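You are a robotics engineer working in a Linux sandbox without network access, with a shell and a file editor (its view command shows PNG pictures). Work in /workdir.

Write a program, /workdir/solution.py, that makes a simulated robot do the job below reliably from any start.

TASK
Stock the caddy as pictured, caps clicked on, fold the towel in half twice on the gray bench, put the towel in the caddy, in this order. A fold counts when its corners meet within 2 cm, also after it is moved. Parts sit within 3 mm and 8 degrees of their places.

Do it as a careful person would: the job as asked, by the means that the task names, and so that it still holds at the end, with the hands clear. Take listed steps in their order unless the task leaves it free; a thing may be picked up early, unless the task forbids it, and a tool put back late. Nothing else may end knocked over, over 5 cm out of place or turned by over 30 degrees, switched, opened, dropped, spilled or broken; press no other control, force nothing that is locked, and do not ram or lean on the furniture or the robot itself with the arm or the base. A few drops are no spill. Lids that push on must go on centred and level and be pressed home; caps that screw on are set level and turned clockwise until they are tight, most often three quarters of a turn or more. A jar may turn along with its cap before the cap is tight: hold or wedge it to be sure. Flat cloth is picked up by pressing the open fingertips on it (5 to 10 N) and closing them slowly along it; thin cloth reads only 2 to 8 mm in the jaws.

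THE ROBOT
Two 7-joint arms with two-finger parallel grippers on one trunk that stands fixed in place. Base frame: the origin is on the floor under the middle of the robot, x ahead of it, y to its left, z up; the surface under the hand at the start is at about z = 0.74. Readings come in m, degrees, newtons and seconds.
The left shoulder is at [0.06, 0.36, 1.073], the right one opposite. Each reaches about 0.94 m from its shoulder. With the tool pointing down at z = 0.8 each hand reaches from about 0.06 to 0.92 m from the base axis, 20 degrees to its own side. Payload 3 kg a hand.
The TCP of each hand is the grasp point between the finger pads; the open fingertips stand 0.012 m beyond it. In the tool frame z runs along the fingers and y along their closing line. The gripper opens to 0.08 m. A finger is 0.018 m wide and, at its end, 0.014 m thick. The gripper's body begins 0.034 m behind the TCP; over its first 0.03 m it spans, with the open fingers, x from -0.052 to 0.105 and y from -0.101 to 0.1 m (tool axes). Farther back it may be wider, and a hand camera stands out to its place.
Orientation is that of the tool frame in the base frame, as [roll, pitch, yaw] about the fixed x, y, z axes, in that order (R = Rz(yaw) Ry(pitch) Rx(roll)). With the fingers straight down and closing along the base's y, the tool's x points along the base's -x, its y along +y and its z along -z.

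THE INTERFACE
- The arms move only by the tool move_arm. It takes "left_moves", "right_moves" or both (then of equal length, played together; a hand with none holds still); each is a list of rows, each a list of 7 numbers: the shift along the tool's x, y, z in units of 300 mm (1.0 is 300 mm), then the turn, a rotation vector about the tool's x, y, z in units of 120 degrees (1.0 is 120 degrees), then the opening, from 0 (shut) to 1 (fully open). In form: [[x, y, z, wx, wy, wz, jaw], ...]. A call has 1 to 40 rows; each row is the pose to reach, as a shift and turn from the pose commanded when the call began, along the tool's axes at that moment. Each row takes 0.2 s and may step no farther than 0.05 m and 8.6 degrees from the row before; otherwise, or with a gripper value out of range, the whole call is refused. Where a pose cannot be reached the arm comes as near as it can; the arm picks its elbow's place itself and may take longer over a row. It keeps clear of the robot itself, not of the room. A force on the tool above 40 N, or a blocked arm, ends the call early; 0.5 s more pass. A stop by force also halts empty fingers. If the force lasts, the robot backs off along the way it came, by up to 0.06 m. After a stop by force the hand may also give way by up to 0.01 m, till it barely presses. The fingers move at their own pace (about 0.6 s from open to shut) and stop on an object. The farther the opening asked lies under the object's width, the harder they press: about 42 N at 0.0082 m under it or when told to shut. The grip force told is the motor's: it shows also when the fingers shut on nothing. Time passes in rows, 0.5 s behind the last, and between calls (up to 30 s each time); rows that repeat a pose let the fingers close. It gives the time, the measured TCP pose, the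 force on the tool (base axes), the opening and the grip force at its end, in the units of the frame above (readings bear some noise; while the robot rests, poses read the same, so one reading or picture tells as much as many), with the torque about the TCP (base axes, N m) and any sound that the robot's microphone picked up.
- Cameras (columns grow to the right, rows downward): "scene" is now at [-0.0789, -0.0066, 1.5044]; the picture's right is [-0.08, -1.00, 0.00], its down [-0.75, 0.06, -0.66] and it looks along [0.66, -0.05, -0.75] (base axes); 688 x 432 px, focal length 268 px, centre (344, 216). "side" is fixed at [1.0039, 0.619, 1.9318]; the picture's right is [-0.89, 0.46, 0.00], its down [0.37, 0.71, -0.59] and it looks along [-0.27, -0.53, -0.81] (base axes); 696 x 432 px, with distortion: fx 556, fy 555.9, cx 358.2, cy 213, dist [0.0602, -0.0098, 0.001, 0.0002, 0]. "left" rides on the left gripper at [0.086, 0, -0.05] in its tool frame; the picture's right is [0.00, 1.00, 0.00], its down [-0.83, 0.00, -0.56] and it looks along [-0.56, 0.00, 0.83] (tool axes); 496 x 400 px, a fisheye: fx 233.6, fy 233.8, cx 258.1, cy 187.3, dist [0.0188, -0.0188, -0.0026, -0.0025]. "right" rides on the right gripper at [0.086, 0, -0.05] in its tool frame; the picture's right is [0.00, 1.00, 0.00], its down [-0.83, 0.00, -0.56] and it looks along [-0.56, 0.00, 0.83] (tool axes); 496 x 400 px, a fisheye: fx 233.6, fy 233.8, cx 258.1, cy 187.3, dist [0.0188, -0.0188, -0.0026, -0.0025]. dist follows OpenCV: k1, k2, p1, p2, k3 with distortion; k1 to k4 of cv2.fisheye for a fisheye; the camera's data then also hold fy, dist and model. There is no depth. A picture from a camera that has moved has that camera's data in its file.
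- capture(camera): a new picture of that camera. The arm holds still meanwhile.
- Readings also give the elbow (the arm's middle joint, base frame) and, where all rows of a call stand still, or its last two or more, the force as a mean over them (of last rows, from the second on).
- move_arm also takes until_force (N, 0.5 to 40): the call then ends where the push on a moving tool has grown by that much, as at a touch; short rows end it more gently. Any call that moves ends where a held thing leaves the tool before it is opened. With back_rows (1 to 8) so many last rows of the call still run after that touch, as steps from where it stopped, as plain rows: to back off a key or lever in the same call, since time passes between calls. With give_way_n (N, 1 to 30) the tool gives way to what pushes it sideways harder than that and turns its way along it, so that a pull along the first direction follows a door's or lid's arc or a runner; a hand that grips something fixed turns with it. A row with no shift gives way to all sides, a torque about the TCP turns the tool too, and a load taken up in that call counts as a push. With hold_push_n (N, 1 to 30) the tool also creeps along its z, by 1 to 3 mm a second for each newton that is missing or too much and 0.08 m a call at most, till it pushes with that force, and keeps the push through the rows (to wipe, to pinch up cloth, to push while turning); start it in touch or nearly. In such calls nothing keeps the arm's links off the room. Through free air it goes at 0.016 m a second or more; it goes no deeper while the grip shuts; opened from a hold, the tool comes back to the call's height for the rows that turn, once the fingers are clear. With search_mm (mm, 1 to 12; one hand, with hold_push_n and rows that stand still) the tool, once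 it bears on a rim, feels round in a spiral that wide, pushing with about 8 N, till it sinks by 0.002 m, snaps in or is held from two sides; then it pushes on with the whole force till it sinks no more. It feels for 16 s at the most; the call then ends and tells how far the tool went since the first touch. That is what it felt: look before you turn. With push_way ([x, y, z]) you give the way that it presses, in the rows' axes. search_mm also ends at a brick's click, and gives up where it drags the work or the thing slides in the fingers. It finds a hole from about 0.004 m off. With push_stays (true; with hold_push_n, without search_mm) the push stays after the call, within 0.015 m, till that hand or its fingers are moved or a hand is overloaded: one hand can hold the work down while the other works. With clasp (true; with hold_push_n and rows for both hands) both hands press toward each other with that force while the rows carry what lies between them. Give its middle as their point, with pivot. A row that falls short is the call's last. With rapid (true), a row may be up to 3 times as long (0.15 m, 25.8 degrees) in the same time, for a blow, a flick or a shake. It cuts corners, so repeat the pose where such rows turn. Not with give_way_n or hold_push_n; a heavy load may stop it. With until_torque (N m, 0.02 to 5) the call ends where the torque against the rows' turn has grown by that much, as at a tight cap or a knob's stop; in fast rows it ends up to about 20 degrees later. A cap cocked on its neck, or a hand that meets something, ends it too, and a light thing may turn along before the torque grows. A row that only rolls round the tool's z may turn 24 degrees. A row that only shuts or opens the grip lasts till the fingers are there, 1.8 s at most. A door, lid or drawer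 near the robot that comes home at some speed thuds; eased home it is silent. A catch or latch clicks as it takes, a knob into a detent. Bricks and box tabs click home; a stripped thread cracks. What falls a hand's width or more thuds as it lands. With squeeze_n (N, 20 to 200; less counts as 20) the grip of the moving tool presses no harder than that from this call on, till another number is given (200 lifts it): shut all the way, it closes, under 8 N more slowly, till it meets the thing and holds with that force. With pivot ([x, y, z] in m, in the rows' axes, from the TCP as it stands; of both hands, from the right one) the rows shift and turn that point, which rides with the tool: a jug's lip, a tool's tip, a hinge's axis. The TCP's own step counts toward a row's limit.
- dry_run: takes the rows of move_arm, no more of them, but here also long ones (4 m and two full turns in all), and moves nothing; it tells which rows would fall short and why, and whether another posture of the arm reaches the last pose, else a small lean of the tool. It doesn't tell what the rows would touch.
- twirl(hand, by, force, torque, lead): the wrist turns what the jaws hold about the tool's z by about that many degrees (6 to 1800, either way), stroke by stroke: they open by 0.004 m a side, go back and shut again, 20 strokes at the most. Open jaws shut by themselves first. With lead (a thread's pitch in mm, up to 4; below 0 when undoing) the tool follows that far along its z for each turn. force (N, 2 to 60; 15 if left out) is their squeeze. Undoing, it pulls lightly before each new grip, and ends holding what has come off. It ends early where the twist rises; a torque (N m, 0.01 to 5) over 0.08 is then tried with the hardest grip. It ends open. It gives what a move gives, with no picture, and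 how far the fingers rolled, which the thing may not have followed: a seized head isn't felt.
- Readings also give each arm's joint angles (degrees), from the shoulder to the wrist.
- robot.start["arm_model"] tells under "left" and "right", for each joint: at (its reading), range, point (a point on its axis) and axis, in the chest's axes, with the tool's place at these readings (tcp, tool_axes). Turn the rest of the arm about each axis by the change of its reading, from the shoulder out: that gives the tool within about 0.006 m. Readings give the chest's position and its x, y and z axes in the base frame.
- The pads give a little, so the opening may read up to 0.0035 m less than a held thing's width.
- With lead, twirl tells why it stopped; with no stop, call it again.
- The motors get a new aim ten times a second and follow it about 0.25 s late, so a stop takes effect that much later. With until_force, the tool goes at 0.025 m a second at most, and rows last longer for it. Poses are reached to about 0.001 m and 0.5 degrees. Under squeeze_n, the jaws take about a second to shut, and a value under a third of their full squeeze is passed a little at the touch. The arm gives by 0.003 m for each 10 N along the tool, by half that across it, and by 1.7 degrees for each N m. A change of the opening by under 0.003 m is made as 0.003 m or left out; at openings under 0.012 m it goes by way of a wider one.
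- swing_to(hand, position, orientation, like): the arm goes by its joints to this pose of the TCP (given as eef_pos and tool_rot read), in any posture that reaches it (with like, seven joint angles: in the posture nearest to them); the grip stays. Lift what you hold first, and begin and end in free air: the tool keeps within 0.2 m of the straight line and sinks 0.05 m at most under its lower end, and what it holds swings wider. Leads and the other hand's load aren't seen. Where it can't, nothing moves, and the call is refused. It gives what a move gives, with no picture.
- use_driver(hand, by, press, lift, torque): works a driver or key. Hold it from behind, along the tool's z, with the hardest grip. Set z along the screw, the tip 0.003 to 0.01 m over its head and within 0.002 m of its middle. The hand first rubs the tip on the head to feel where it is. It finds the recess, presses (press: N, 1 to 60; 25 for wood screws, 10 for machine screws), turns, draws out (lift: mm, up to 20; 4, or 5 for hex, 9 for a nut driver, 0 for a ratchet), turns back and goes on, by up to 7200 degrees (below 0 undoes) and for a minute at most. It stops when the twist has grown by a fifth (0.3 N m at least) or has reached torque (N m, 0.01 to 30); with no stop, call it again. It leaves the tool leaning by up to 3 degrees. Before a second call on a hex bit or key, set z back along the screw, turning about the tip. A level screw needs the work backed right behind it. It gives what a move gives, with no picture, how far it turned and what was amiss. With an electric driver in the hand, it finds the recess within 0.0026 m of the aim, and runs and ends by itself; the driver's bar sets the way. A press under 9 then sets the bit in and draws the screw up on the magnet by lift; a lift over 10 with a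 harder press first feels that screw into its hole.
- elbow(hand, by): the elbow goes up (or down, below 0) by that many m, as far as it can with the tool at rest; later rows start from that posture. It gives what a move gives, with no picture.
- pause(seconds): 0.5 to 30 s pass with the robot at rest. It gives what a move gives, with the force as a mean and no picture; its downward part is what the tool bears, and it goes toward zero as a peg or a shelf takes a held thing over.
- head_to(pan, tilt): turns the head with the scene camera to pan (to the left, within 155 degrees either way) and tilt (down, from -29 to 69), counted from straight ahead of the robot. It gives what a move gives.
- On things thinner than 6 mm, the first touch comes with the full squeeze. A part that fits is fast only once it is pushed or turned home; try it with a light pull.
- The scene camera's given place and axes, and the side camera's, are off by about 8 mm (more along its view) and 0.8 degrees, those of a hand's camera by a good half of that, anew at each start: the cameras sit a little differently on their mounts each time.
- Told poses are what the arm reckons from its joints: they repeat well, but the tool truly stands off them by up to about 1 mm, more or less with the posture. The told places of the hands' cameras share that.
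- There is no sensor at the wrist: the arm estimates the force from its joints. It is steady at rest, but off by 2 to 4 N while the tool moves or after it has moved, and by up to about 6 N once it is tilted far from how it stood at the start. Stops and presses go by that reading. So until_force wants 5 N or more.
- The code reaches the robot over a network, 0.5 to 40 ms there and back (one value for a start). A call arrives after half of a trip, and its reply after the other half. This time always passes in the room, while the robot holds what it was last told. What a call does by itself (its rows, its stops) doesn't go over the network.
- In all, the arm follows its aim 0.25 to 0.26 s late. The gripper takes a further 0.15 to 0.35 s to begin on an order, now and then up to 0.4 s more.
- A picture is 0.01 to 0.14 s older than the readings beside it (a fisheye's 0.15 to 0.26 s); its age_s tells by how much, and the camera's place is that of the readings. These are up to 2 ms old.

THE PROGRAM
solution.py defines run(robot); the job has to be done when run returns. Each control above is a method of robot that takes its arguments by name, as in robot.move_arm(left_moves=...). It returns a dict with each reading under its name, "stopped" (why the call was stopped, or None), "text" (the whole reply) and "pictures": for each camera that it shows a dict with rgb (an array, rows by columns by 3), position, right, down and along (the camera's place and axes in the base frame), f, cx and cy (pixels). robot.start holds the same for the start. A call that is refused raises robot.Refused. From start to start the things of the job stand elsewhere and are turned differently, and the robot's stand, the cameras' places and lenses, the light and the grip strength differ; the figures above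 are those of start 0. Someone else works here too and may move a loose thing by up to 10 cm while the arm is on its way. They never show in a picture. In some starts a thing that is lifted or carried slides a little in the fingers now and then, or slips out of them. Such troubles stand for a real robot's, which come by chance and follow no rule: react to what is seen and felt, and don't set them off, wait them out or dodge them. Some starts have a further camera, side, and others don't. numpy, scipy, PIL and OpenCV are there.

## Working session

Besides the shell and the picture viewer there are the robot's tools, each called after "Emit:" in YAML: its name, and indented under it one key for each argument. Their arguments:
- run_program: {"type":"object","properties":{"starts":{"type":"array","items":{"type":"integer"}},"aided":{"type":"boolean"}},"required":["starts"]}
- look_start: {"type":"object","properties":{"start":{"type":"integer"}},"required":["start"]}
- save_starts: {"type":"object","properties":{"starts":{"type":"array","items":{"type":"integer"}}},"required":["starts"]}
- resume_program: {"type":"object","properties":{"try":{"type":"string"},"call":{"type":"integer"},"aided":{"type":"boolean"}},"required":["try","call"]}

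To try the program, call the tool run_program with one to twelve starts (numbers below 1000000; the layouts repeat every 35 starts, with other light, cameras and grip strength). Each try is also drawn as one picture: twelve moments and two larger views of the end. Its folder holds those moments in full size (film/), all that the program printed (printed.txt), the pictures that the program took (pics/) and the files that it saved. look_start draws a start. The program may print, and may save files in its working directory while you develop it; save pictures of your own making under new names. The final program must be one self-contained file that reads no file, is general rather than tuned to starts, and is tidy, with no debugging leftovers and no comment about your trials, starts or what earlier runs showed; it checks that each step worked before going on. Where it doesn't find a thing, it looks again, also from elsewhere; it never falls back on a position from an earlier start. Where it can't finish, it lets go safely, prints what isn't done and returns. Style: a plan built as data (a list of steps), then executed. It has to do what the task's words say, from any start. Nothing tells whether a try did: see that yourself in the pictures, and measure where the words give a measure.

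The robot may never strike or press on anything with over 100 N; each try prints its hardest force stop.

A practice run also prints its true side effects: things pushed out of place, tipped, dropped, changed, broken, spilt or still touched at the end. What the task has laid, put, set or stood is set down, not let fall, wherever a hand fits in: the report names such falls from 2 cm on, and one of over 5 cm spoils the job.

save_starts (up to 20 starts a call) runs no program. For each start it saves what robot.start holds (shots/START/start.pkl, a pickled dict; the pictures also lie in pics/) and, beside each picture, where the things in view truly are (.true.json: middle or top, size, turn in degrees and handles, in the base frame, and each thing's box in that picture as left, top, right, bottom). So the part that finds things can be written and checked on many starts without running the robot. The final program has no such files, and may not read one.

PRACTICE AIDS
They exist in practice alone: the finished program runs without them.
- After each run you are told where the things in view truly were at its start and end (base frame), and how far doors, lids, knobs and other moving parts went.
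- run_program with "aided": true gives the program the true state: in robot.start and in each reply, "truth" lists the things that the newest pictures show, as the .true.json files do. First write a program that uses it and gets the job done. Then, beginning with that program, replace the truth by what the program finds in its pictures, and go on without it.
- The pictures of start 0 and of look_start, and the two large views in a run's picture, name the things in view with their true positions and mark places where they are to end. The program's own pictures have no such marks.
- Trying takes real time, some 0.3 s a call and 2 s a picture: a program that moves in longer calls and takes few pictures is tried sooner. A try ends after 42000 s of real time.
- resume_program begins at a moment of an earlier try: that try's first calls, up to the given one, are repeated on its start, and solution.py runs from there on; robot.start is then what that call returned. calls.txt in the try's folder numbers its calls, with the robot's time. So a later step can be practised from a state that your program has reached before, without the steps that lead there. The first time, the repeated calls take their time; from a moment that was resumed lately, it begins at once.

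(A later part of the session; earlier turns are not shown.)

```bash
cd /workdir; cat src/c_shapes.py src/d_motion.py
```

```text
# ---------------------------------------------------------------- shapes

def subdivided(line, step):
    line = np.asarray(line, float)
    return np.vstack([np.linspace(a, b, int(np.ceil(norm(b - a) / step)), endpoint=False)
                      for a, b in zip(line, line[1:])] + [line[-1]])


def circle(diameter, sides=32):
    return np.array([heading(a)[:2] for a in np.linspace(0, 360, sides + 1)]) * diameter / 2


def rectangle(x, y):
    return np.array([(1, -1), (1, 1), (-1, 1), (-1, -1), (1, -1)]) * [x / 2, y / 2]


class Shape:
    """Short pieces of edge, each with the normals of the faces that meet there, and a cloud of surface points."""

    def __init__(self, starts, ends, first, second, outward, cloud):
        self.middles, self.pieces = (starts + ends) / 2, ends - starts
        self.first, self.second, self.outward, self.cloud = first, second, outward, cloud

    def rim(self, place, eye):
        """Middles, pieces and outward directions of the outline as seen from the eye."""
        sight = apply(inverse(place), eye) - self.middles
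        on = np.sum(self.first * sight, 1) * np.sum(self.second * sight, 1) < 0
        out = unit(np.cross(self.pieces[on], sight[on]))
        out *= np.sign(np.sum(out * self.outward[on], 1))[:, None]
        return apply(place, self.middles[on]), self.pieces[on] @ place[:3, :3].T, out @ place[:3, :3].T


def solid(section, profile, step):
    """A closed section, scaled along z by a profile of (scale, z) from the bottom to the top."""
    size = norm(section).max()
    profile = subdivided(np.array([(0, profile[0][1]), *profile, (0, profile[-1][1])]) * [size, 1], step)
    section = subdivided(section, step)[:-1] / size
    grid = np.concatenate(np.broadcast_arrays(profile[:, None, :1] * section, profile[:, None, 1:]), 2)[..., :3]
    beside = np.roll(grid, -1, 1)
    faces = unit(np.cross(beside[1:] - grid[:-1], grid[1:] - beside[:-1]))
    starts, ends, first, second = (np.vstack([a.reshape(-1, 3), b.reshape(-1, 3)]) for a, b in (
        (beside[1:-1], grid[:-1]), (grid[1:-1], grid[1:]), (faces[:-1], np.roll(faces, 1, 1)), (faces[1:], faces)))
    convex = np.sum(np.cross(first, second) * unit(ends - starts), 1) > 0.01
    points = grid.reshape(-1, 3)
    cloud = points[np.unique(np.round(points / step), axis=0, return_index=True)[1]]
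    return Shape(*(a[convex] for a in (starts, ends, first, second, first + second)), cloud)


def plate(loops, z, step, cloud):
    """The edges of a level face; it lies to the left of each loop."""
    lines = [np.insert(subdivided(loop, step), 2, z, 1) for loop in loops]
    starts, ends = np.vstack([line[:-1] for line in lines]), np.vstack([line[1:] for line in lines])
    up = np.tile(Z, (len(starts), 1))
    return Shape(starts, ends, up, -up, np.cross(ends - starts, Z), cloud)


def turned(rot, first, last, step):
    return [turn(Z, yaw) @ rot for yaw in np.arange(first, last, step)]


@dataclasses.dataclass(eq=False)
class Kind:
    """A sort of thing: its shape about its middle, how it can rest, the search's step and the fit that counts."""
    name: str
    shape: Shape
    rests: list
    step: float
    sure: float

    def lift(self, rot):
        return -(self.shape.cloud @ rot[2]).min()


UPRIGHT = np.eye(3)
BOARD_TOP = BENCH + 0.012
POCKETS = {"yellow": (-0.1225, 0.0885), "green": (-0.1225, 0.03), "red": (-0.1225, -0.03), "blue": (-0.1225, -0.0885)}
POCKET_DEPTH = 0.018
BAY, BAY_SIZE = np.array([0.029, 0.0, -0.006]), np.array([0.236, 0.224])

BOTTLE = Kind("bottle", solid(circle(0.036), [(0.95, -0.0435), (1, -0.0425), (1, 0.0225), (0.5, 0.0325), (0.5, 0.0435)],
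                              0.005), [UPRIGHT] + turned(turn(Y, 90), 0, 360, 15), 0.004, 0.33)
BLOCK = Kind("block", solid(rectangle(0.0396, 0.0246), [(1, -0.0298), (1, 0.0298)], 0.004),
             [r for rot in (UPRIGHT, turn(X, 90), turn(Y, 90)) for r in turned(rot, 0, 180, 15)], 0.004, 0.55)
CAP = Kind("cap", solid(circle(0.026, 24), [(1, -0.008), (1, 0.008)], 0.004),
           [UPRIGHT] + turned(turn(Y, 90), 0, 180, 20) + turned(turn(Y, 35), 0, 360, 40), 0.003, 0.55)
BOARD = Kind("board", plate([rectangle(0.24, 0.16)], 0.006, 0.01,
                            solid(rectangle(0.24, 0.16), [(1, -0.006), (1, 0.006)], 0.006).cloud),
             turned(UPRIGHT, -90, 90, 6), 0.01, 0.45)
TUB = Kind("tub", solid(rectangle(0.218, 0.138), [(0.93, -0.03), (1, 0.03)], 0.01), turned(UPRIGHT, -90, 90, 10), 0.012, 0.35)
TOWEL = Kind("towel", plate([rectangle(0.342, 0.342)], 0.001, 0.01,
                            solid(rectangle(0.342, 0.342), [(1, -0.001), (1, 0.001)], 0.03).cloud),
             turned(UPRIGHT, -44, 45, 4), 0.01, 0.5)
CADDY = Kind("caddy", plate([rectangle(0.31, 0.24)] + [
    (circle(0.038) if colour in ("yellow", "green") else rectangle(0.0268, 0.0419))[::-1] + at
    for colour, at in POCKETS.items()], 0.012, 0.004,
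    solid(rectangle(0.31, 0.24), [(1, -0.012), (1, 0.012)], 0.01).cloud), turned(UPRIGHT, -30, 31, 4), 0.006, 0.6)


# ---------------------------------------------------------------- fitting shapes to pictures

def refine(shape, colour, views, guess, slack, axes=UPRIGHT, reaches=(5, 3, 2)):
    """The place that lays the shape's outline on the colour's edges, and the share of the outline that fits.

    slack tells how far the guess may be off along (m) and about (degrees) the given axes."""
    prior = np.kron(np.eye(2), axes.T) / (np.array(slack) * np.repeat([1, np.pi / 180], 3))[:, None]
    place = guess
    for reach in reaches:
        rows, offsets, sures, lengths = [], [], [], []
        for view in views:
            points, pieces, outs = shape.rim(place, view.eye)
            pixels = view.project(points)
            along, across = view.project(points + pieces) - pixels, view.project(points + 0.001 * outs) - pixels
            normals = unit(along[:, ::-1] * [-1, 1] + 1e-9)
            gain = np.sum(normals * across, 1)[:, None]
            normals *= np.sign(gain)
            offset, sure = view.edges(colour, pixels, normals, reach)
            rows.append(np.hstack([outs, np.cross(points - place[:3, 3], outs)]) * abs(gain) / 0.001)
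            offsets.append(offset)
            sures.append(sure)
            lengths.append(norm(along) * (lookup(view.map("clear"), pixels + 2 * normals) > 0.9))
        rows, offsets, sures, lengths = map(np.concatenate, (rows, offsets, sures, lengths))
        moved = np.r_[place[:3, 3] - guess[:3, 3], Rotation.from_matrix(place[:3, :3] @ guess[:3, :3].T).as_rotvec()]
        change = np.zeros(6)
        for scale in (0.6 * reach, 0.4 * reach, 0.25 * reach, 0.25 * reach):
            weighted = rows.T * (lengths * sures / (1 + ((offsets - rows @ change) / scale) ** 2))
            change = np.linalg.solve(weighted @ rows + prior.T @ prior, weighted @ offsets - prior.T @ prior @ moved)
        place = pose(place[:3, 3] + change[:3], Rotation.from_rotvec(change[3:]).as_matrix() @ place[:3, :3])
    fitting = sures * ramp(abs(offsets - rows @ change), 1.5, 0.5)
    return place, fitting @ lengths / (lengths.sum() + 10)


def contrast(shape, colour, views, place, shifts, width):
    """For each shift of the place: how much more of the colour lies just inside the outline than outside."""
    total, count = 0, 1e-9
    for view in views:
        points, pieces, outs = shape.rim(place, view.eye)
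        sparse = slice(None, None, len(points) // 60 + 1)
        points, lengths, outs = points[sparse] + shifts[:, None], norm(pieces[sparse]), outs[sparse] * width
        inner, outer = view.project(points - outs), view.project(points + outs)
        clear = lookup(view.map("clear"), outer) * lengths / lengths.sum()
        total = total + np.sum((lookup(view.map(colour), inner) - lookup(view.map(colour), outer)) * clear, 1)
        count = count + clear.sum(1)
    return total / (count + 0.5)


def hunt(kind, colour, views, near, span=0.016):
    """The best fit of a thing at rest within the span of a place."""
    line = np.arange(-span, span + 1e-6, kind.step)
    loose = kind in (BOTTLE, BLOCK, CAP)
    shifts = np.array(list(itertools.product(line, line, (0.001, BOARD_TOP - BENCH) if loose else (0,))))
    guesses = []
    for rot in kind.rests:
        place = pose(at_height(near, BENCH + kind.lift(rot)), rot)
        scores = contrast(kind.shape, colour, views, place, shifts, 0.75 * kind.step)
        guesses.append((scores.max(), shifted(place, shifts[scores.argmax()])))
    guesses.sort(key=lambda guess: -guess[0])
    slack = (0.01, 0.01, 0.002, 6, 6, 20) if loose else (0.02, 0.02, 1e-4, 0.05, 0.05, 10)
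    reaches = (5, 3, 2, 2) if loose else (9, 5, 3, 2)
    return max((refine(kind.shape, colour, views, guess, slack, reaches=reaches) for _, guess in guesses[:4]),
               key=lambda fit: fit[1])


def blobs(colour, views, low, high, size, count=4):
    """Places between two corners where the views agree on a patch of the colour of about that size."""
    grid = np.mgrid[low[0]:high[0]:0.004, low[1]:high[1]:0.004, 0:1].reshape(3, -1).T
    shape = (len(np.arange(low[0], high[0], 0.004)), -1)
    votes = []
    for z in BENCH + np.array([0.01, 0.022] if colour == "black" else [0.015, 0.04, 0.07]):
        clear = np.array([v.sample("clear", grid + z * Z) for v in views])
        seen = np.array([v.sample(colour, grid + z * Z) for v in views]) * clear
        vote = (seen.sum(0) / (clear.sum(0) + 0.7)).reshape(shape) ** 2
        votes.append(ndimage.gaussian_filter(vote, size / 0.016) - ndimage.gaussian_filter(vote, size / 0.006))
    votes = np.max(votes, 0)
    peaks = np.flatnonzero((votes == ndimage.maximum_filter(votes, 9)) & (votes > 0.01))
    return grid[peaks[np.argsort(-votes.flat[peaks])][:count]]


def hollow_end_down(place, views):
    """The cap's place with its z toward the closed end, and how plainly the views show which end that is."""
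    ring = np.insert(circle(2, 16), 2, 0, 1)
    evidence = 0.0
    for view, end in itertools.product(views, (-1, 1)):
        facing = end * place[:3, 2] @ unit(view.eye - place[:3, 3])
        inner = apply(place, np.vstack([ring * r for r in (0.003, 0.0055, 0.0075)]) + end * 0.008 * Z)
        outer = apply(place, ring * 0.0112 + end * 0.008 * Z)
        shown = min(view.sample("clear", outer).min(), 1 - max(view.sample(c, inner).mean() for c in COLOURS) * 4)
        share = np.percentile(view.sample("light", inner), 12) / (np.percentile(view.sample("light", outer), 35) + 0.01)
        evidence += end * ramp(facing, 0.2, 0.5) * max(shown, 0) * np.clip((share - 0.75) / 0.15, -1, 1)
    return (place if evidence >= 0 else place @ spun(X, 180)), abs(evidence)


def label_forward(place, colour, views):
    """The bottle's place with its x through the middle of the label, and by how many degrees that may be off."""
    angles = np.arange(-180, 180)
    ring = np.insert(circle(0.036, 360)[:-1], 2, 0, 1) * [-1, -1, 1]
    votes = np.zeros(360)
    for view in views:
        bare, printed = ([apply(place, ring + z * Z) for z in zs] for zs in ((-0.021, 0.02), (-0.01, 0.011)))
        facing = np.sum(unit(view.eye - printed[1]) * (unit(ring) @ place[:3, :3].T), 1)
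        sight = ramp(facing, 0.2, 0.7) * view.sample("clear", printed).min(0) / norm(view.eye - place[:3, 3])
        around, on = view.sample(colour, bare).mean(0), view.sample(colour, printed).mean(0)
        pale = view.sample("pale", printed).mean(0)
        votes += sight * (around * pale * (1 - on) - on)
    scores = (abs(wrap(angles[:, None] - angles)) <= 91) @ votes
    likely = angles[scores >= scores.max() - 8]
    middle = bearing(np.mean([heading(a) for a in likely], 0))
    return place @ spun(Z, middle), abs(wrap(likely - middle)).max()


# ---------------------------------------------------------------- motion

class Trouble(Exception):
    """A step cannot go on as planned."""


class Body:
    """Both arms, driven by poses in the base frame and openings in metres."""

    def __init__(self, robot):
        self.robot = robot
        self.reply = robot.start
        self.arms = {h: Arm(robot.start, h) for h in HANDS}
        self.jaw = {h: min(self.width(h), OPEN) for h in HANDS}
        self.mount = {h: np.zeros(6) for h in HANDS}

    def tcp(self, hand):
        rot = Rotation.from_euler("xyz", self.reply[hand + "_tool_rot"], degrees=True)
        return pose(self.reply[hand + "_eef_pos"], rot.as_matrix())

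    def joints(self, hand):
        return np.radians(self.reply[hand + "_joint angles"])

    def width(self, hand):
        return self.reply[hand + "_gripper_width"]

    def force(self, hand):
        return np.array(self.reply[hand + "_force"])

    def play(self, paths, jaws, **options):
        """Runs one row for each pose; tells why it was stopped, if it was."""
        for first in range(0, len(jaws), 40):
            part, moves = slice(first, first + 40), {}
            for hand, path in paths.items():
                steps = inverse(self.tcp(hand)) @ np.array(path[part])
                spins = Rotation.from_matrix(steps[:, :3, :3]).as_rotvec(degrees=True)
                grip = [self.jaw[hand] if j is None else j for j in jaws[part]]
                moves[hand + "_moves"] = np.column_stack([steps[:, :3, 3] / 0.3, spins / 120,
                                                          np.clip(grip, 0, OPEN) / OPEN]).tolist()
                self.jaw[hand] = grip[-1]
            self.reply = self.robot.move_arm(**moves, **options)
            if self.reply["stopped"]:
                break
        return self.reply["stopped"]

    def move(self, goals, jaw=None, step=0.04, rows=1, **options):
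        """Takes each hand through its pose or poses, the hands in step."""
        legs = {h: [self.tcp(h), *np.reshape(g, (-1, 4, 4))] for h, g in goals.items()}
        paths = {h: [] for h in goals}
        for ends in zip(*(zip(leg, leg[1:]) for leg in legs.values())):
            count = max(max(norm(b[:3, 3] - a[:3, 3]) / step, (a[2, 3] - b[2, 3]) / 0.022, angle_between(a, b) / 7.5, rows)
                        for a, b in ends)
            for hand, (a, b) in zip(goals, ends):
                paths[hand] += [blend(a, b, s) for s in np.linspace(0, 1, int(np.ceil(count)) + 1)[1:]]
        return self.play(paths, [jaw] * len(paths[hand]), **options)

    def shift(self, hands, by, **options):
        return self.move({h: shifted(self.tcp(h), by) for h in hands}, **options)

    def route(self, hand, goal, height):
        """Up to the height, across and down, turning the way that the joints would."""
        arm, start, now = self.arms[hand], self.tcp(hand), self.joints(hand)
        a, b = (at_height(t[:3, 3], max(t[2, 3], height)) for t in (start, goal))
        shares = np.linspace(0, 1, 4)
        rots = arm.forward(now + shares[:, None] * (arm.solve(goal)[0] - now))[0]
        rots[0], rots[-1] = start[:3, :3], goal[:3, :3]
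        return [pose(a + (b - a) * s, rot) for s, rot in zip(shares, rots)] + [goal]

    def travel(self, goals, height=0.0, jaw=None):
        """A move through free air that has to arrive."""
        stopped = self.move({h: self.route(h, g, height) for h, g in goals.items()}, jaw)
        if stopped:
            raise Trouble(stopped)
        for hand, goal in goals.items():
            if not self.is_at(hand, goal):
                self.unwind(hand, goal)

    def is_at(self, hand, goal):
        return norm(self.tcp(hand)[:3, 3] - goal[:3, 3]) < 0.008 and angle_between(self.tcp(hand), goal) < 3

    def unwind(self, hand, goal):
        """Reaches the goal from above by a swing into an elbow-up posture."""
        self.shift([hand], Z * max(0.97 - self.tcp(hand)[2, 3], 0))
        high = shifted(goal, Z * max(0.97 - goal[2, 3], 0))
        try:
            self.reply = self.robot.swing_to(
                hand=hand, position=high[:3, 3].tolist(), like=np.degrees(self.arms[hand].solve(high)[0][0]).tolist(),
                orientation=Rotation.from_matrix(goal[:3, :3]).as_euler("xyz", degrees=True).tolist())
        except self.robot.Refused as refusal:
            raise Trouble(f"the {hand} hand cannot get there: {refusal}") from None
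        if self.move({hand: goal}) or not self.is_at(hand, goal):
            raise Trouble(f"the {hand} hand fell short")

    def rest(self):
        self.reply = self.robot.pause(seconds=0.5)

    def look(self, hand):
        """A picture of the hand's camera, taken once the arm has come to rest."""
        self.rest()
        picture = self.robot.capture(camera=hand)["pictures"][hand]
        return View(picture, hand, self.tcp(hand), self.width(hand)).corrected(self.mount[hand])
```

```bash
cd /workdir; cat src/e_scene.py src/f_stock.py
```

```text
# ---------------------------------------------------------------- what stands on the bench, and how to take it

@dataclasses.dataclass(eq=False)
class Thing:
    """place is in the base frame; seat, in the caddy's, is set once it is stocked; doubt is that of its label's turn."""
    name: str
    kind: Kind
    colour: str
    place: np.ndarray = None
    seat: np.ndarray = None
    doubt: float = 0.0

    def cloud(self):
        return apply(self.place, self.kind.shape.cloud)

    def covers(self, points):
        return np.all(abs(apply(inverse(self.place), points)[..., :2]) < self.kind.shape.cloud.max(0)[:2], -1)


@dataclasses.dataclass
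class Carry:
    """A hand comes to reach, holds the thing at grasp (both in the thing's frame) and sets it down at goal."""
    thing: Thing
    hand: str
    grasp: np.ndarray
    reach: np.ndarray
    width: float
    opening: float
    goal: np.ndarray


def hand_parts(inner, opening):
    """Boxes that bound the hand, endless toward the wrist: x from, x to, |y| from, |y| to, z of the front."""
    a, b = inner / 2, opening / 2
    return np.array([(-0.009, 0.009, a, b + 0.0145, 0.012), (-0.0105, 0.0105, a, b + 0.021, -0.008),
                     (-0.0105, 0.0105, a, b + 0.027, -0.018), (-0.032, 0.032, 0, 0.102, -0.034),
                     (0, 0.106, 0, 0.018, -0.034), (-0.052, 0.05, 0, 0.05, -0.052)], np.float32)


def corners_of(parts, tools):
    local = np.array([(x, s * y, z) for *xs, y0, y1, z in parts for x in xs for y in (y0, y1) for s in (-1, 1)])
    return local @ tools[..., :3, :3].swapaxes(-1, -2) + tools[..., None, :3, 3]


def gap_to(parts, tools, points):
    """For each tool pose, the least distance from the hand's parts to the points."""
    local = (points.astype(np.float32) - tools[:, None, :3, 3].astype(np.float32)) @ tools[:, :3, :3].astype(np.float32)
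    x, y, z = local[..., 0], abs(local[..., 1]), local[..., 2]
    squares = [(x - np.clip(x, x0, x1)) ** 2 + (y - np.clip(y, y0, y1)) ** 2 + np.maximum(z - front, 0) ** 2
               for x0, x1, y0, y1, front in parts]
    return np.sqrt(np.min(squares, (0, 2), initial=1.0))


def backed(tool, by):
    return shifted(tool, -by * tool[:3, 2])


def grasps_of(kind, widths, spots, rolls=(0,)):
    """Grips across the thing's axis: the tool in its frame as it holds and as it takes, width, spin, pitch and cost.

    widths gives the width at each spin about the axis; each spot is (height, set back, set aside, cost)."""
    grasps = []
    for pitch, (height, back, aside, cost) in itertools.product(range(-180, 180, 5), spots):
        for spin, width in widths.items():
            tool = pose(height * Z, down(spin, pitch)) @ pose((aside, 0, -back), UPRIGHT)
            if gap_to(hand_parts(0, 0)[3:], tool[None], kind.shape.cloud[::3])[0] > 0.0025:
                grasps += [(tool, tool @ spun(X, roll), width, spin, pitch, cost + (roll != 0)) for roll in rolls]
    return [np.array(column) for column in zip(*grasps)]


ROUND = range(0, 360, 15)
GRASPS = {
    BOTTLE: grasps_of(BOTTLE, dict.fromkeys(ROUND, 0.036), [(0.004, 0, 0, 0), (0.01, 0, 0, 0.1), (0.0165, 0, 0, 0.1)] + [
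        (height, back, 0, 1 + 60 * back) for height in (0.01, -0.004, -0.018, -0.03) for back in (0.002, 0.006, 0.0095)]),
    BLOCK: grasps_of(BLOCK, {0: 0.0246, 90: 0.0396, 180: 0.0246, 270: 0.0396},
                     [(0.012, 0.002, 0, 0), (0.012, 0.007, 0, 0.1), (0.02, 0.003, 0, 0.3), (0.02, 0.007, 0, 0.5)] +
                     [(height, 0.01, 0, 1) for height in (-0.018, 0, 0.018)], (0, -10, 10)),
    CAP: grasps_of(CAP, dict.fromkeys(ROUND, 0.026), [(0, back, 0, 30 * back) for back in (0.002, 0.0045, 0.007)] + [
        (0, back, aside, 1 + 50 * back) for back in (0.005, 0.009, 0.0125) for aside in (-0.005, 0, 0.005)], (0, -10, 10))}
GAZE = np.array([-0.44, 0.0, 0.9])


class Scene:
    """The things as last seen, and the room that they leave to a hand."""

    def __init__(self, arms):
        self.arms = arms
        self.towel, self.caddy = Thing("towel", TOWEL, "orange"), Thing("caddy", CADDY, "white")
        self.board, self.tub = Thing("board", BOARD, "wood"), Thing("tub", TUB, "blue")
        self.goods = [Thing("polish bottle", BOTTLE, "yellow"), Thing("cleaner bottle", BOTTLE, "green"),
                      Thing("first cap", CAP, "black"), Thing("second cap", CAP, "black"),
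                      Thing("red block", BLOCK, "red"), Thing("blue block", BLOCK, "blue")]
        self.middle = None

    def named(self, name):
        return next(thing for thing in self.goods if thing.name == name)

    def move_caddy(self, place):
        self.caddy.place = place
        for thing in self.goods:
            if thing.seat is not None:
                thing.place = place @ thing.seat

    def ground(self, points):
        """The height of what a thing would rest on under each point."""
        height = np.full(np.shape(points)[:-1], BENCH)
        for thing in (self.towel, self.board, self.tub, self.caddy):
            if thing.place is not None:
                height = np.where(thing.covers(points), thing.cloud()[:, 2].max(), height)
        if self.caddy.place is not None:
            in_bay = np.all(abs(apply(inverse(self.caddy.place), points) - BAY)[..., :2] < BAY_SIZE / 2, -1)
            height = np.where(in_bay, self.caddy.place[2, 3] + BAY[2], height)
        return height

    def settled(self, kind, place):
        """The place, set flat on its ground where it nearly is so; a round thing that does not stand gets a level y."""
        rot, tilt = place[:3, :3], tilt_of(place)
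        if kind is not BLOCK and 12 < tilt < 168:
            rot = turn(Z, bearing(rot[:, 2])) @ turn(Y, tilt)
        axis = np.argmax(abs(rot[2]))
        up = rot[:, axis] * np.sign(rot[2, axis])
        if up[2] > np.cos(np.radians(12 if kind is CAP else 5)):
            rot = Rotation.from_rotvec(np.cross(up, Z) / np.sinc(np.arccos(min(up[2], 1)) / np.pi)).as_matrix() @ rot
            height = self.ground(place[:3, 3]) + kind.lift(rot)
            if abs(height - place[2, 3]) < 0.004:
                return pose(at_height(place[:3, 3], height), rot)
        return pose(place[:3, 3], rot)

    def obstacles(self, but=()):
        clouds = [t.cloud() for t in (*self.goods, self.tub) if t.place is not None and t not in but]
        clouds += [apply(t.place, t.kind.shape.middles) for t in (self.board, self.caddy) if t.place is not None]
        return np.vstack(clouds + [np.zeros((1, 3))])

    def leaflet_gap(self, points):
        """How far the points keep from the wedge of room behind the towel where the leaflet stands."""
        x, y, z = np.moveaxis(points - self.middle, -1, 0)
        return np.max([0.225 + 0.35 * z - x, abs(y) - 0.35, z - 0.28], 0)

    def room(self, hand, tools):
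        """Degrees left to the joints' ends; below 0 where the arm would meet the bench or the leaflet."""
        arm = self.arms[hand]
        q, room = arm.solve(tools)
        wrist = arm.forward(q)[3][:, 4]
        gaps = [wrist[:, 2] - BENCH - 0.1, self.leaflet_gap(wrist) - 0.1,
                self.leaflet_gap(tools[:, :3, 3] - 0.2 * tools[:, :3, 2]) - 0.06,
                self.leaflet_gap(corners_of(hand_parts(0, OPEN), tools)).min(1)]
        return np.where(np.min(gaps, 0) > 0, room, np.minimum(room, -1)), q

    def cost_of(self, hand, tools, width, but):
        """What speaks against each pose of a hand with its fingers just open around a thing, and its free room."""
        parts = hand_parts(width, width + 0.008)
        corners = corners_of(parts, tools)
        fine = np.flatnonzero((corners[..., 2] - self.ground(corners)).min(1) > 0.002)
        cost, gap = np.full(len(tools), np.inf), np.zeros(len(tools))
        if len(fine):
            room, q = self.room(hand, tools[fine])
            points = self.obstacles(but)
            points = points[spatial.cKDTree(tools[fine, :3, 3]).query(points)[0] < 0.17]
            gap[fine] = gap_to(parts, tools[fine], points)
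            roll = abs(np.degrees(q[:, 6] - (self.arms[hand].low[6] + self.arms[hand].high[6]) / 2))
            lean = 180 - tilt_of(tools[fine])
            cost[fine] = np.where((room > 5) & (gap[fine] > 0.002) & (lean < 76), (lean / 40) ** 2 + lean / 100 + roll / 400
                                  + 2 * ramp(room, 15, 5) + 2 * ramp(gap[fine], 0.012, 0.002) ** 2, np.inf)
        return cost, gap

    def plan(self, thing, hands, goals, pitches=180, awkward=False):
        """The best way to carry the thing to one of the places that goals(spin) lists; None if there is none."""
        grasps, reaches, widths, spins, pitch, extra = GRASPS[thing.kind]
        places = [thing.place] + [thing.place @ spun(X, 180)] * (thing.kind is BLOCK)
        picks = []
        for hand, place, width in itertools.product(hands, places, np.unique(widths)):
            tools = place @ reaches
            each = np.flatnonzero((widths == width) & (abs(pitch) <= pitches) & ((extra >= 1) == awkward)
                                  & (tilt_of(tools) > (145 if awkward else 120)) & (abs(tools[:, 2, 1]) < 0.3))
            cost, gap = self.cost_of(hand, tools[each], width, [thing])
            cost += extra[each] + 3 * abs(tools[each, 2, 1])
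            picks += [(c, hand, place, k, g) for c, k, g in zip(cost, each, gap) if np.isfinite(c)]
        best, least, known = None, np.inf, {}
        for cost, hand, place, k, gap in sorted(picks, key=lambda pick: pick[0]):
            if cost >= least:
                break
            options = np.array(goals(spins[k]))
            tools = options @ grasps[k]
            key = hand, widths[k], np.round(tools[0] + 1e-6, 4).tobytes()
            if key not in known:
                known[key] = self.cost_of(hand, tools, widths[k], [thing])[0]
            total = cost + known[key] + abs(wrap(tilt_of(options), 90)) / 8
            if total.min() < least:
                least, best = total.min(), (place, Carry(
                    thing, hand, grasps[k], reaches[k], widths[k], widths[k] + np.clip(gap + 0.005, 0.008, 0.022),
                    options[total.argmin()]))
        if best is None:
            return None
        thing.place = best[0]
        return best[1]

    def headroom(self, path, held=None):
        """The height at which a hand, with what it holds, clears everything along the path."""
        path = np.array([blend(a, b, s) for a, b in zip(path, path[1:]) for s in np.linspace(0, 1, 5)])
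        points = self.obstacles([held.thing] if held else [])
        lean = np.sin(np.radians(tilt_of(path))).max()
        near = spatial.cKDTree(path[:, :2, 3]).query(points[:, :2])[0] < 0.14 + 0.15 * lean
        lowest = corners_of(hand_parts(0, OPEN), path)[..., 2].min(1)
        if held:
            lowest = np.minimum(lowest, [apply(t, held.thing.kind.shape.cloud)[:, 2].min() for t in path @ inverse(held.grasp)])
        return points[near, 2].max(initial=BENCH + 0.02) + 0.02 + (path[:, 2, 3] - lowest).max()

    def stage(self, thing, leans):
        """Places on the free towel, in reach of both hands, with the thing leaning so about the fingers' closing line."""
        others = self.obstacles([thing])
        spots = apply(self.towel.place, np.mgrid[-0.12:0.121:0.02, -0.12:0.121:0.02, 0.001:1].reshape(3, -1).T)
        free = spatial.cKDTree(others[:, :2]).query(spots[:, :2])[0]
        reach = np.max([abs(norm((spots - arm.base)[:, :2]) - 0.56) for arm in self.arms.values()], 0)
        spot = spots[np.argmin(3 * np.maximum(0.13 - free, 0) + np.maximum(reach, 0.08) + 0.1 * abs(spots[:, 1] - self.middle[1]))]

        def goals(spin):
            rots = [turn(Y, lean) @ turn(Z, -spin) for lean in leans]
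            return [pose(spot + Z * thing.kind.lift(rot), turned_rot) for rot in rots for turned_rot in turned(rot, 0, 360, 20)]
        return goals

    def viewpoint(self, hand, target, yaw, tilt, distance):
        """The pose in reach that comes nearest to showing the target from that side and distance."""
        changes = np.array(list(itertools.product(range(-180, 180, 20), (0, 15, -12), (0, 0.05, 0.1, 0.2))))
        inward = level(self.arms[hand].base - target)
        rots = [down(yaw + turn_by, tilt + tilt_by) for turn_by, tilt_by, _ in changes]
        tools = np.array([pose(target - rot @ (GAZE * distance + CAMERA) + inward * back, rot)
                          for rot, back in zip(rots, changes[:, 2])])
        tools[:, 2, 3] = np.maximum(tools[:, 2, 3], 0.875)
        room = self.room(hand, tools)[0]
        return tools[np.argmin(abs(changes) @ (1 / 30, 1 / 15, 15) + 2 * ramp(room, 15, 3) + np.maximum(3 - room, 0) * 10)]


# ---------------------------------------------------------------- looking around

# Where each hand looks, from the towel's middle: (ahead, to the left), yaw, tilt, distance.
GOODS_TOUR = [((-0.04, 0.31), 0, 10, 0.29), ((-0.04, 0.31), -90, 10, 0.29), ((-0.04, 0.29), -175, 15, 0.29),
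              ((-0.06, 0.12), -170, 0, 0.23), ((0.0, 0.1), -85, 20, 0.24), ((-0.08, 0.14), 0, 0, 0.23)]
CADDY_TOUR = [((-0.04, -0.03), 0, 10, 0.29), ((-0.02, -0.03), 90, 10, 0.29), ((0.0, -0.05), 175, 15, 0.29),
              ((-0.08, -0.25), 170, 0, 0.23), ((0.0, -0.25), 85, 20, 0.24), ((-0.08, -0.25), 0, 0, 0.23)]
FLAT = (0.006, 0.006, 0.0002, 0.2, 0.2, 6)


class Lookout:
    """Finds things with the cameras and takes the hands about above them."""

    def __init__(self, robot):
        self.body = Body(robot)
        self.scene = Scene(self.body.arms)
        self.held = None

    def go(self, goals, jaw=None):
        paths = [[self.body.tcp(hand), *self.body.route(hand, goal, 0)] for hand, goal in goals.items()]
        self.body.travel(goals, max(self.scene.headroom(path, self.held) for path in paths), jaw)

    def parking(self, hand):
        return pose((0.38, 0.5 * SIDE[hand], 1.05), down(-60 * SIDE[hand]))

    def make_way(self, hand):
        """Parks the other hand."""
        other = HANDS[hand == "left"]
        if not self.body.is_at(other, self.parking(other)):
            self.go({other: self.parking(other)}, OPEN)

    def tour(self, tours):
        """The hands' views from each of their stations."""
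        views = {hand: [] for hand in tours}
        for stations in zip(*tours.values()):
            self.go({hand: self.scene.viewpoint(hand, self.scene.middle + (*offset, 0), *how)
                     for hand, (offset, *how) in zip(tours, stations)}, OPEN)
            for hand in tours:
                views[hand].append(self.body.look(hand))
        return views

    def look_at(self, hand, target, yaw, tilt=0, distance=0.2):
        self.make_way(hand)
        self.go({hand: self.scene.viewpoint(hand, target, yaw, tilt, distance)}, None if self.held else OPEN)
        return self.body.look(hand)

    def find_towel(self):
        """Finds the towel, about which the work lies, with the head's camera."""
        robot = self.body.robot
        for pan, tilt in (None, None), (0, 45), (-25, 45), (25, 45), (0, 60):
            if pan is not None:
                self.body.travel({hand: self.parking(hand) for hand in HANDS}, 1.0)
                robot.head_to(pan=pan, tilt=tilt)
            view = View(robot.capture(camera="scene")["pictures"]["scene"])
            grid = np.mgrid[0.1:1.1:0.01, -0.8:0.8:0.01, BENCH:1].transpose(1, 2, 3, 0)[:, :, 0]
            orange = view.sample("orange", grid)
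            votes = 2 * ndimage.uniform_filter(orange, 32) - ndimage.uniform_filter(orange, 42)
            if votes.max() > 0.9:
                self.scene.middle = grid.reshape(-1, 3)[votes.argmax()]
                self.scene.towel.place = pose(self.scene.middle + 0.001 * Z, UPRIGHT)
                return
        raise Trouble("the towel is not in sight")

    def survey(self):
        """Sights the hand cameras in and finds everything."""
        views = self.tour({"left": GOODS_TOUR, "right": CADDY_TOUR})
        for hand in HANDS:
            if not self.body.mount[hand].any():
                self.body.mount[hand] = calibrate(views[hand])
                views[hand] = [view.corrected(self.body.mount[hand]) for view in views[hand]]
        scene = self.scene
        self.find_flat(scene.towel, views["left"][3:] + views["right"][:3], scene.middle, 0.12)
        self.find_flat(scene.board, views["left"][:3], scene.middle + 0.32 * Y, 0.14)
        self.find_flat(scene.tub, views["left"][:3], scene.middle + (0.15, 0.48, 0), 0.18)
        if not self.find_flat(scene.caddy, views["right"][3:], scene.middle - 0.33 * Y, 0.12):
            self.find_caddy()
        scene.move_caddy(scene.caddy.place)
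        loose = [thing for thing in scene.goods if thing.seat is None]
        for thing in loose:
            thing.place = None
        self.find_loose(loose, views["left"], (-0.23, 0.0), (0.27, 0.62))
        self.find_loose([thing for thing in loose if thing.place is None], views["right"], (-0.23, -0.55), (0.27, 0.1))

    def find_flat(self, thing, views, near, span):
        place, share = hunt(thing.kind, thing.colour, views, near, span)
        if share > thing.kind.sure:
            thing.place = place
        return share > thing.kind.sure

    def find_caddy(self):
        near = self.scene.middle - 0.33 * Y if self.scene.caddy.place is None else self.scene.caddy.place[:3, 3]
        views = []
        for yaw in 90, 0, 160:
            views.append(self.unhidden(self.look_at("right", near - 0.05 * X, yaw, 10, 0.28)))
            if self.find_flat(self.scene.caddy, views, near, 0.14):
                return self.scene.move_caddy(self.scene.caddy.place)
        raise Trouble("the caddy is not in sight")

    def unhidden(self, view, but=None):
        """The view without what is held and what stands in the caddy."""
        if self.held:
            view = view.without(apply(view.tool @ inverse(self.held.grasp), self.held.thing.kind.shape.cloud))
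        for thing in self.scene.goods:
            if thing.seat is not None and thing is not but:
                view = view.without(thing.cloud())
        return view

    def find_loose(self, things, views, low, high):
        """Looks for the things between two corners, counted from the towel's middle."""
        scene, fits = self.scene, {}
        for thing in things:
            kind, colour = thing.kind, thing.colour
            if colour not in fits:
                spots = blobs(colour, views, scene.middle[:2] + low, scene.middle[:2] + high, 0.03 if kind is CAP else 0.05)
                fits[colour] = [hunt(kind, colour, views, spot, 0.032 if kind is BOTTLE else 0.016) for spot in spots]
            taken = [t.place[:3, 3] for t in scene.goods if t.place is not None and t is not thing]
            free = [(place, share) for place, share in fits[colour]
                    if share > kind.sure and all(norm((place[:3, 3] - p)[:2]) > 0.015 for p in taken)]
            if free:
                self.note(thing, max(free, key=lambda fit: fit[1])[0], views)

    def note(self, thing, place, views):
        """Takes down a loose thing's place, with the way that a cap opens or a label faces."""
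        if thing.kind is CAP:
            place = hollow_end_down(place, views)[0]
        place = refine(thing.kind.shape, thing.colour, views, self.scene.settled(thing.kind, place), FLAT, reaches=(3, 2))[0]
        thing.place, thing.doubt = self.scene.settled(thing.kind, place), 0
        if thing.kind is BOTTLE and tilt_of(place) < 5:
            thing.place, thing.doubt = label_forward(thing.place, thing.colour, views)

    def look_around(self, thing, hand):
        """Finds a thing anew where it is thought to be, from more sides where its label is not yet seen."""
        near, views = thing.place[:3, 3], []
        facing = bearing(-self.body.tcp(hand)[:3, 0])
        yaws = sorted(-SIDE[hand] * np.array([-60, 50, 160]), key=lambda yaw: abs(wrap(yaw - facing)))
        thing.place, known = None, thing.place
        for yaw in yaws:
            views.append(self.look_at(hand, near, yaw, 5, 0.19))
            place, share = hunt(thing.kind, thing.colour, views, near)
            if share > thing.kind.sure:
                self.note(thing, place, views)
                if thing.doubt < 20 and (thing.kind is not CAP or hollow_end_down(place, views)[1] > 0.6):
                    return
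        if thing.place is None:
            raise Trouble(f"the {thing.name} is not where it was")


# ---------------------------------------------------------------- stocking the caddy

IN_HAND = (0.004, 0.0003, 0.004, 0.5, 5, 0.5)
CAP_ON_NECK = 0.0375


class Stocker(Lookout):
    """Brings the goods to their seats, by way of the flat towel where one grip will not do."""

    def seat_of(self, thing, bottle):
        """Where the thing belongs, in the base frame."""
        if bottle:
            return pose(bottle.place[:3, 3] + CAP_ON_NECK * Z, UPRIGHT)
        spot = (*POCKETS[thing.colour], BAY[2] + thing.kind.lift(UPRIGHT))
        return self.scene.caddy.place @ pose(spot, turn(Z, 180 if thing.kind is BOTTLE else 90))

    def stock(self, name, on=None):
        thing, bottle = self.scene.named(name), on and self.scene.named(on)
        for _ in range(7):
            if thing.seat is not None:
                return
            if thing.place is None:
                raise Trouble(f"the {name} is not in sight")
            carry, last = self.next_carry(thing, self.seat_of(thing, bottle))
            if not self.pick(carry):
                continue
            if last:
                self.insert(carry, bottle)
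            else:
                self.set_down(carry)
        raise Trouble(f"the {name} cannot be brought to its seat")

    def next_carry(self, thing, seat):
        """The next move toward the seat, and whether it ends there."""
        scene = self.scene
        turns = {BOTTLE: [0], BLOCK: [0, 180], CAP: ROUND}[thing.kind]
        others = [t for t in scene.goods if t is not thing and t.seat is None and t.place is not None]
        others = [t for t in others if norm(t.place[:3, 3] - thing.place[:3, 3]) < 0.13]
        others.sort(key=lambda t: norm(t.place[:3, 3] - thing.place[:3, 3]))
        for mover, awkward in [(thing, False), (thing, True)] + [(t, a) for a in (False, True) for t in others]:
            if mover is thing and thing.doubt < 20 and not awkward:
                carry = scene.plan(thing, ["right"], lambda spin: [seat @ spun(Z, a - spin * (len(turns) > 2)) for a in turns], 15)
                if carry:
                    return carry, True
            slack = (0, -7, 7, -14, 14) if mover.kind is CAP else (0,)
            for leans in (0,), (90, -90), (180,):
                goals = scene.stage(mover, [lean + off for lean in leans for off in slack])
                carry = scene.plan(mover, HANDS, goals, awkward=awkward)
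                if carry:
                    return carry, False
        raise Trouble(f"no grip is free on the {thing.name}")

    def pick(self, carry):
        """Takes the thing, unless a last look shows it elsewhere than planned."""
        body, thing, hand = self.body, carry.thing, carry.hand
        self.make_way(hand)
        self.go({hand: backed(thing.place @ carry.reach, 0.1)}, carry.opening)
        place, share = refine(thing.kind.shape, thing.colour, [body.look(hand)], thing.place, FLAT)
        if share < 0.8 * thing.kind.sure or norm(place[:3, 3] - thing.place[:3, 3]) > 0.005:
            self.look_around(thing, hand)
            return False
        tool = place @ carry.reach
        body.move({hand: backed(tool, 0.065)})
        if body.move({hand: tool}, until_force=9) or norm(body.tcp(hand)[:3, 3] - tool[:3, 3]) > 0.003:
            body.move({hand: backed(tool, 0.1)})
            raise Trouble(f"something is in the way to the {thing.name}")
        body.move({hand: tool}, jaw=0)
        self.held = carry
        self.check_grip()
        body.shift([hand], 0.02 * Z, step=0.01)
        return True

    def check_grip(self):
        if abs(self.body.width(self.held.hand) + 0.001 - self.held.width) > 0.004:
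            raise Trouble(f"the {self.held.thing.name} is not in the grip")

    def look_at_grip(self):
        """A view in which the held thing's place in the fingers is measured anew."""
        carry = self.held
        self.check_grip()
        view, thing = self.body.look(carry.hand), carry.thing
        place, share = refine(thing.kind.shape, thing.colour, [view], view.tool @ inverse(carry.grasp), IN_HAND,
                              view.tool[:3, :3], (16, 8, 4, 3))
        if share > 0.3:
            if thing.kind is BOTTLE and tilt_of(place) < 20:
                turned_place, doubt = label_forward(place, thing.colour, [view])
                if doubt < 6 and angle_between(place, turned_place) < 30:
                    place = turned_place
            carry.grasp = inverse(place) @ view.tool
        return view

    def let_go(self):
        carry, hand = self.held, self.held.hand
        carry.thing.place = self.body.tcp(hand) @ inverse(carry.grasp)
        self.body.move({hand: self.body.tcp(hand)}, jaw=carry.width + 0.01)
        self.held = None
        self.body.shift([hand], 0.07 * Z, step=0.015)

    def set_down(self, carry):
        body, hand = self.body, carry.hand
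        tool = carry.goal @ carry.grasp
        self.go({hand: shifted(tool, 0.025 * Z)})
        self.look_at_grip()
        if carry.thing.kind is not CAP and tilt_of(carry.goal) < 1:
            place = tool @ inverse(carry.grasp)
            tool = pose(tool[:3, 3], turn(tool[:3, 1], np.degrees(np.cross(place[:3, 2], Z) @ tool[:3, 1])) @ tool[:3, :3])
        lowest = min(apply(tool @ inverse(carry.grasp), carry.thing.kind.shape.cloud)[:, 2].min(),
                     corners_of(hand_parts(0, carry.opening), tool)[:, 2].min() - 0.002)
        tool = shifted(tool, (BENCH + 0.002 - lowest) * Z)
        body.move({hand: shifted(tool, 0.005 * Z)}, step=0.01)
        body.move({hand: shifted(tool, -0.0015 * Z)}, step=0.0015, until_force=5)
        self.check_grip()
        self.let_go()
        self.look_around(carry.thing, hand)

    def insert(self, carry, bottle):
        body, scene, thing, hand = self.body, self.scene, carry.thing, carry.hand
        depth = 0.012 if bottle else POCKET_DEPTH
        turn_in_seat = inverse(self.seat_of(thing, bottle)) @ carry.goal

        def aim(above):
            return shifted(self.seat_of(thing, bottle) @ turn_in_seat @ carry.grasp, above * Z)

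        self.go({hand: at_least(aim(depth + 0.02), 0.855 + thing.kind.lift(UPRIGHT) + carry.grasp[2, 3])})
        view = self.unhidden(self.look_at_grip())
        place, share = refine(CADDY.shape, "white", [view], scene.caddy.place, FLAT)
        if share > CADDY.sure:
            scene.move_caddy(place)
        else:
            self.find_caddy()
        self.go({hand: aim(depth + 0.015)}) if share <= CADDY.sure else body.move({hand: aim(depth + 0.015)})
        view = self.look_at_grip()
        target = bottle or scene.caddy
        place, share = refine(target.kind.shape, target.colour, [self.unhidden(view, bottle)], target.place,
                              (0.001, 0.001, 0.0002, 0.2, 0.2, 0.5), reaches=(4, 3, 2))
        if bottle:
            bottle.place = place
        else:
            scene.move_caddy(place)
        body.move({hand: aim(depth + 0.003)}, step=0.01)
        body.move({hand: aim(-0.003)}, step=0.002, until_force=6)
        short = body.tcp(hand)[2, 3] - aim(0)[2, 3]
        if short > 0.004:
            body.move({hand: body.tcp(hand)}, hold_push_n=25 if bottle else 8, search_mm=4,
                      push_way=(-body.tcp(hand)[2, :3]).tolist())
            short = body.tcp(hand)[2, 3] - aim(0)[2, 3]
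        if short > 0.004:
            raise Trouble(f"the {thing.name} does not go in")
        self.check_grip()
        self.let_go()
        thing.seat = inverse(scene.caddy.place) @ self.seat_of(thing, bottle)
        scene.move_caddy(scene.caddy.place)


def at_least(tool, height):
    return shifted(tool, max(height - tool[2, 3], 0) * Z)
```

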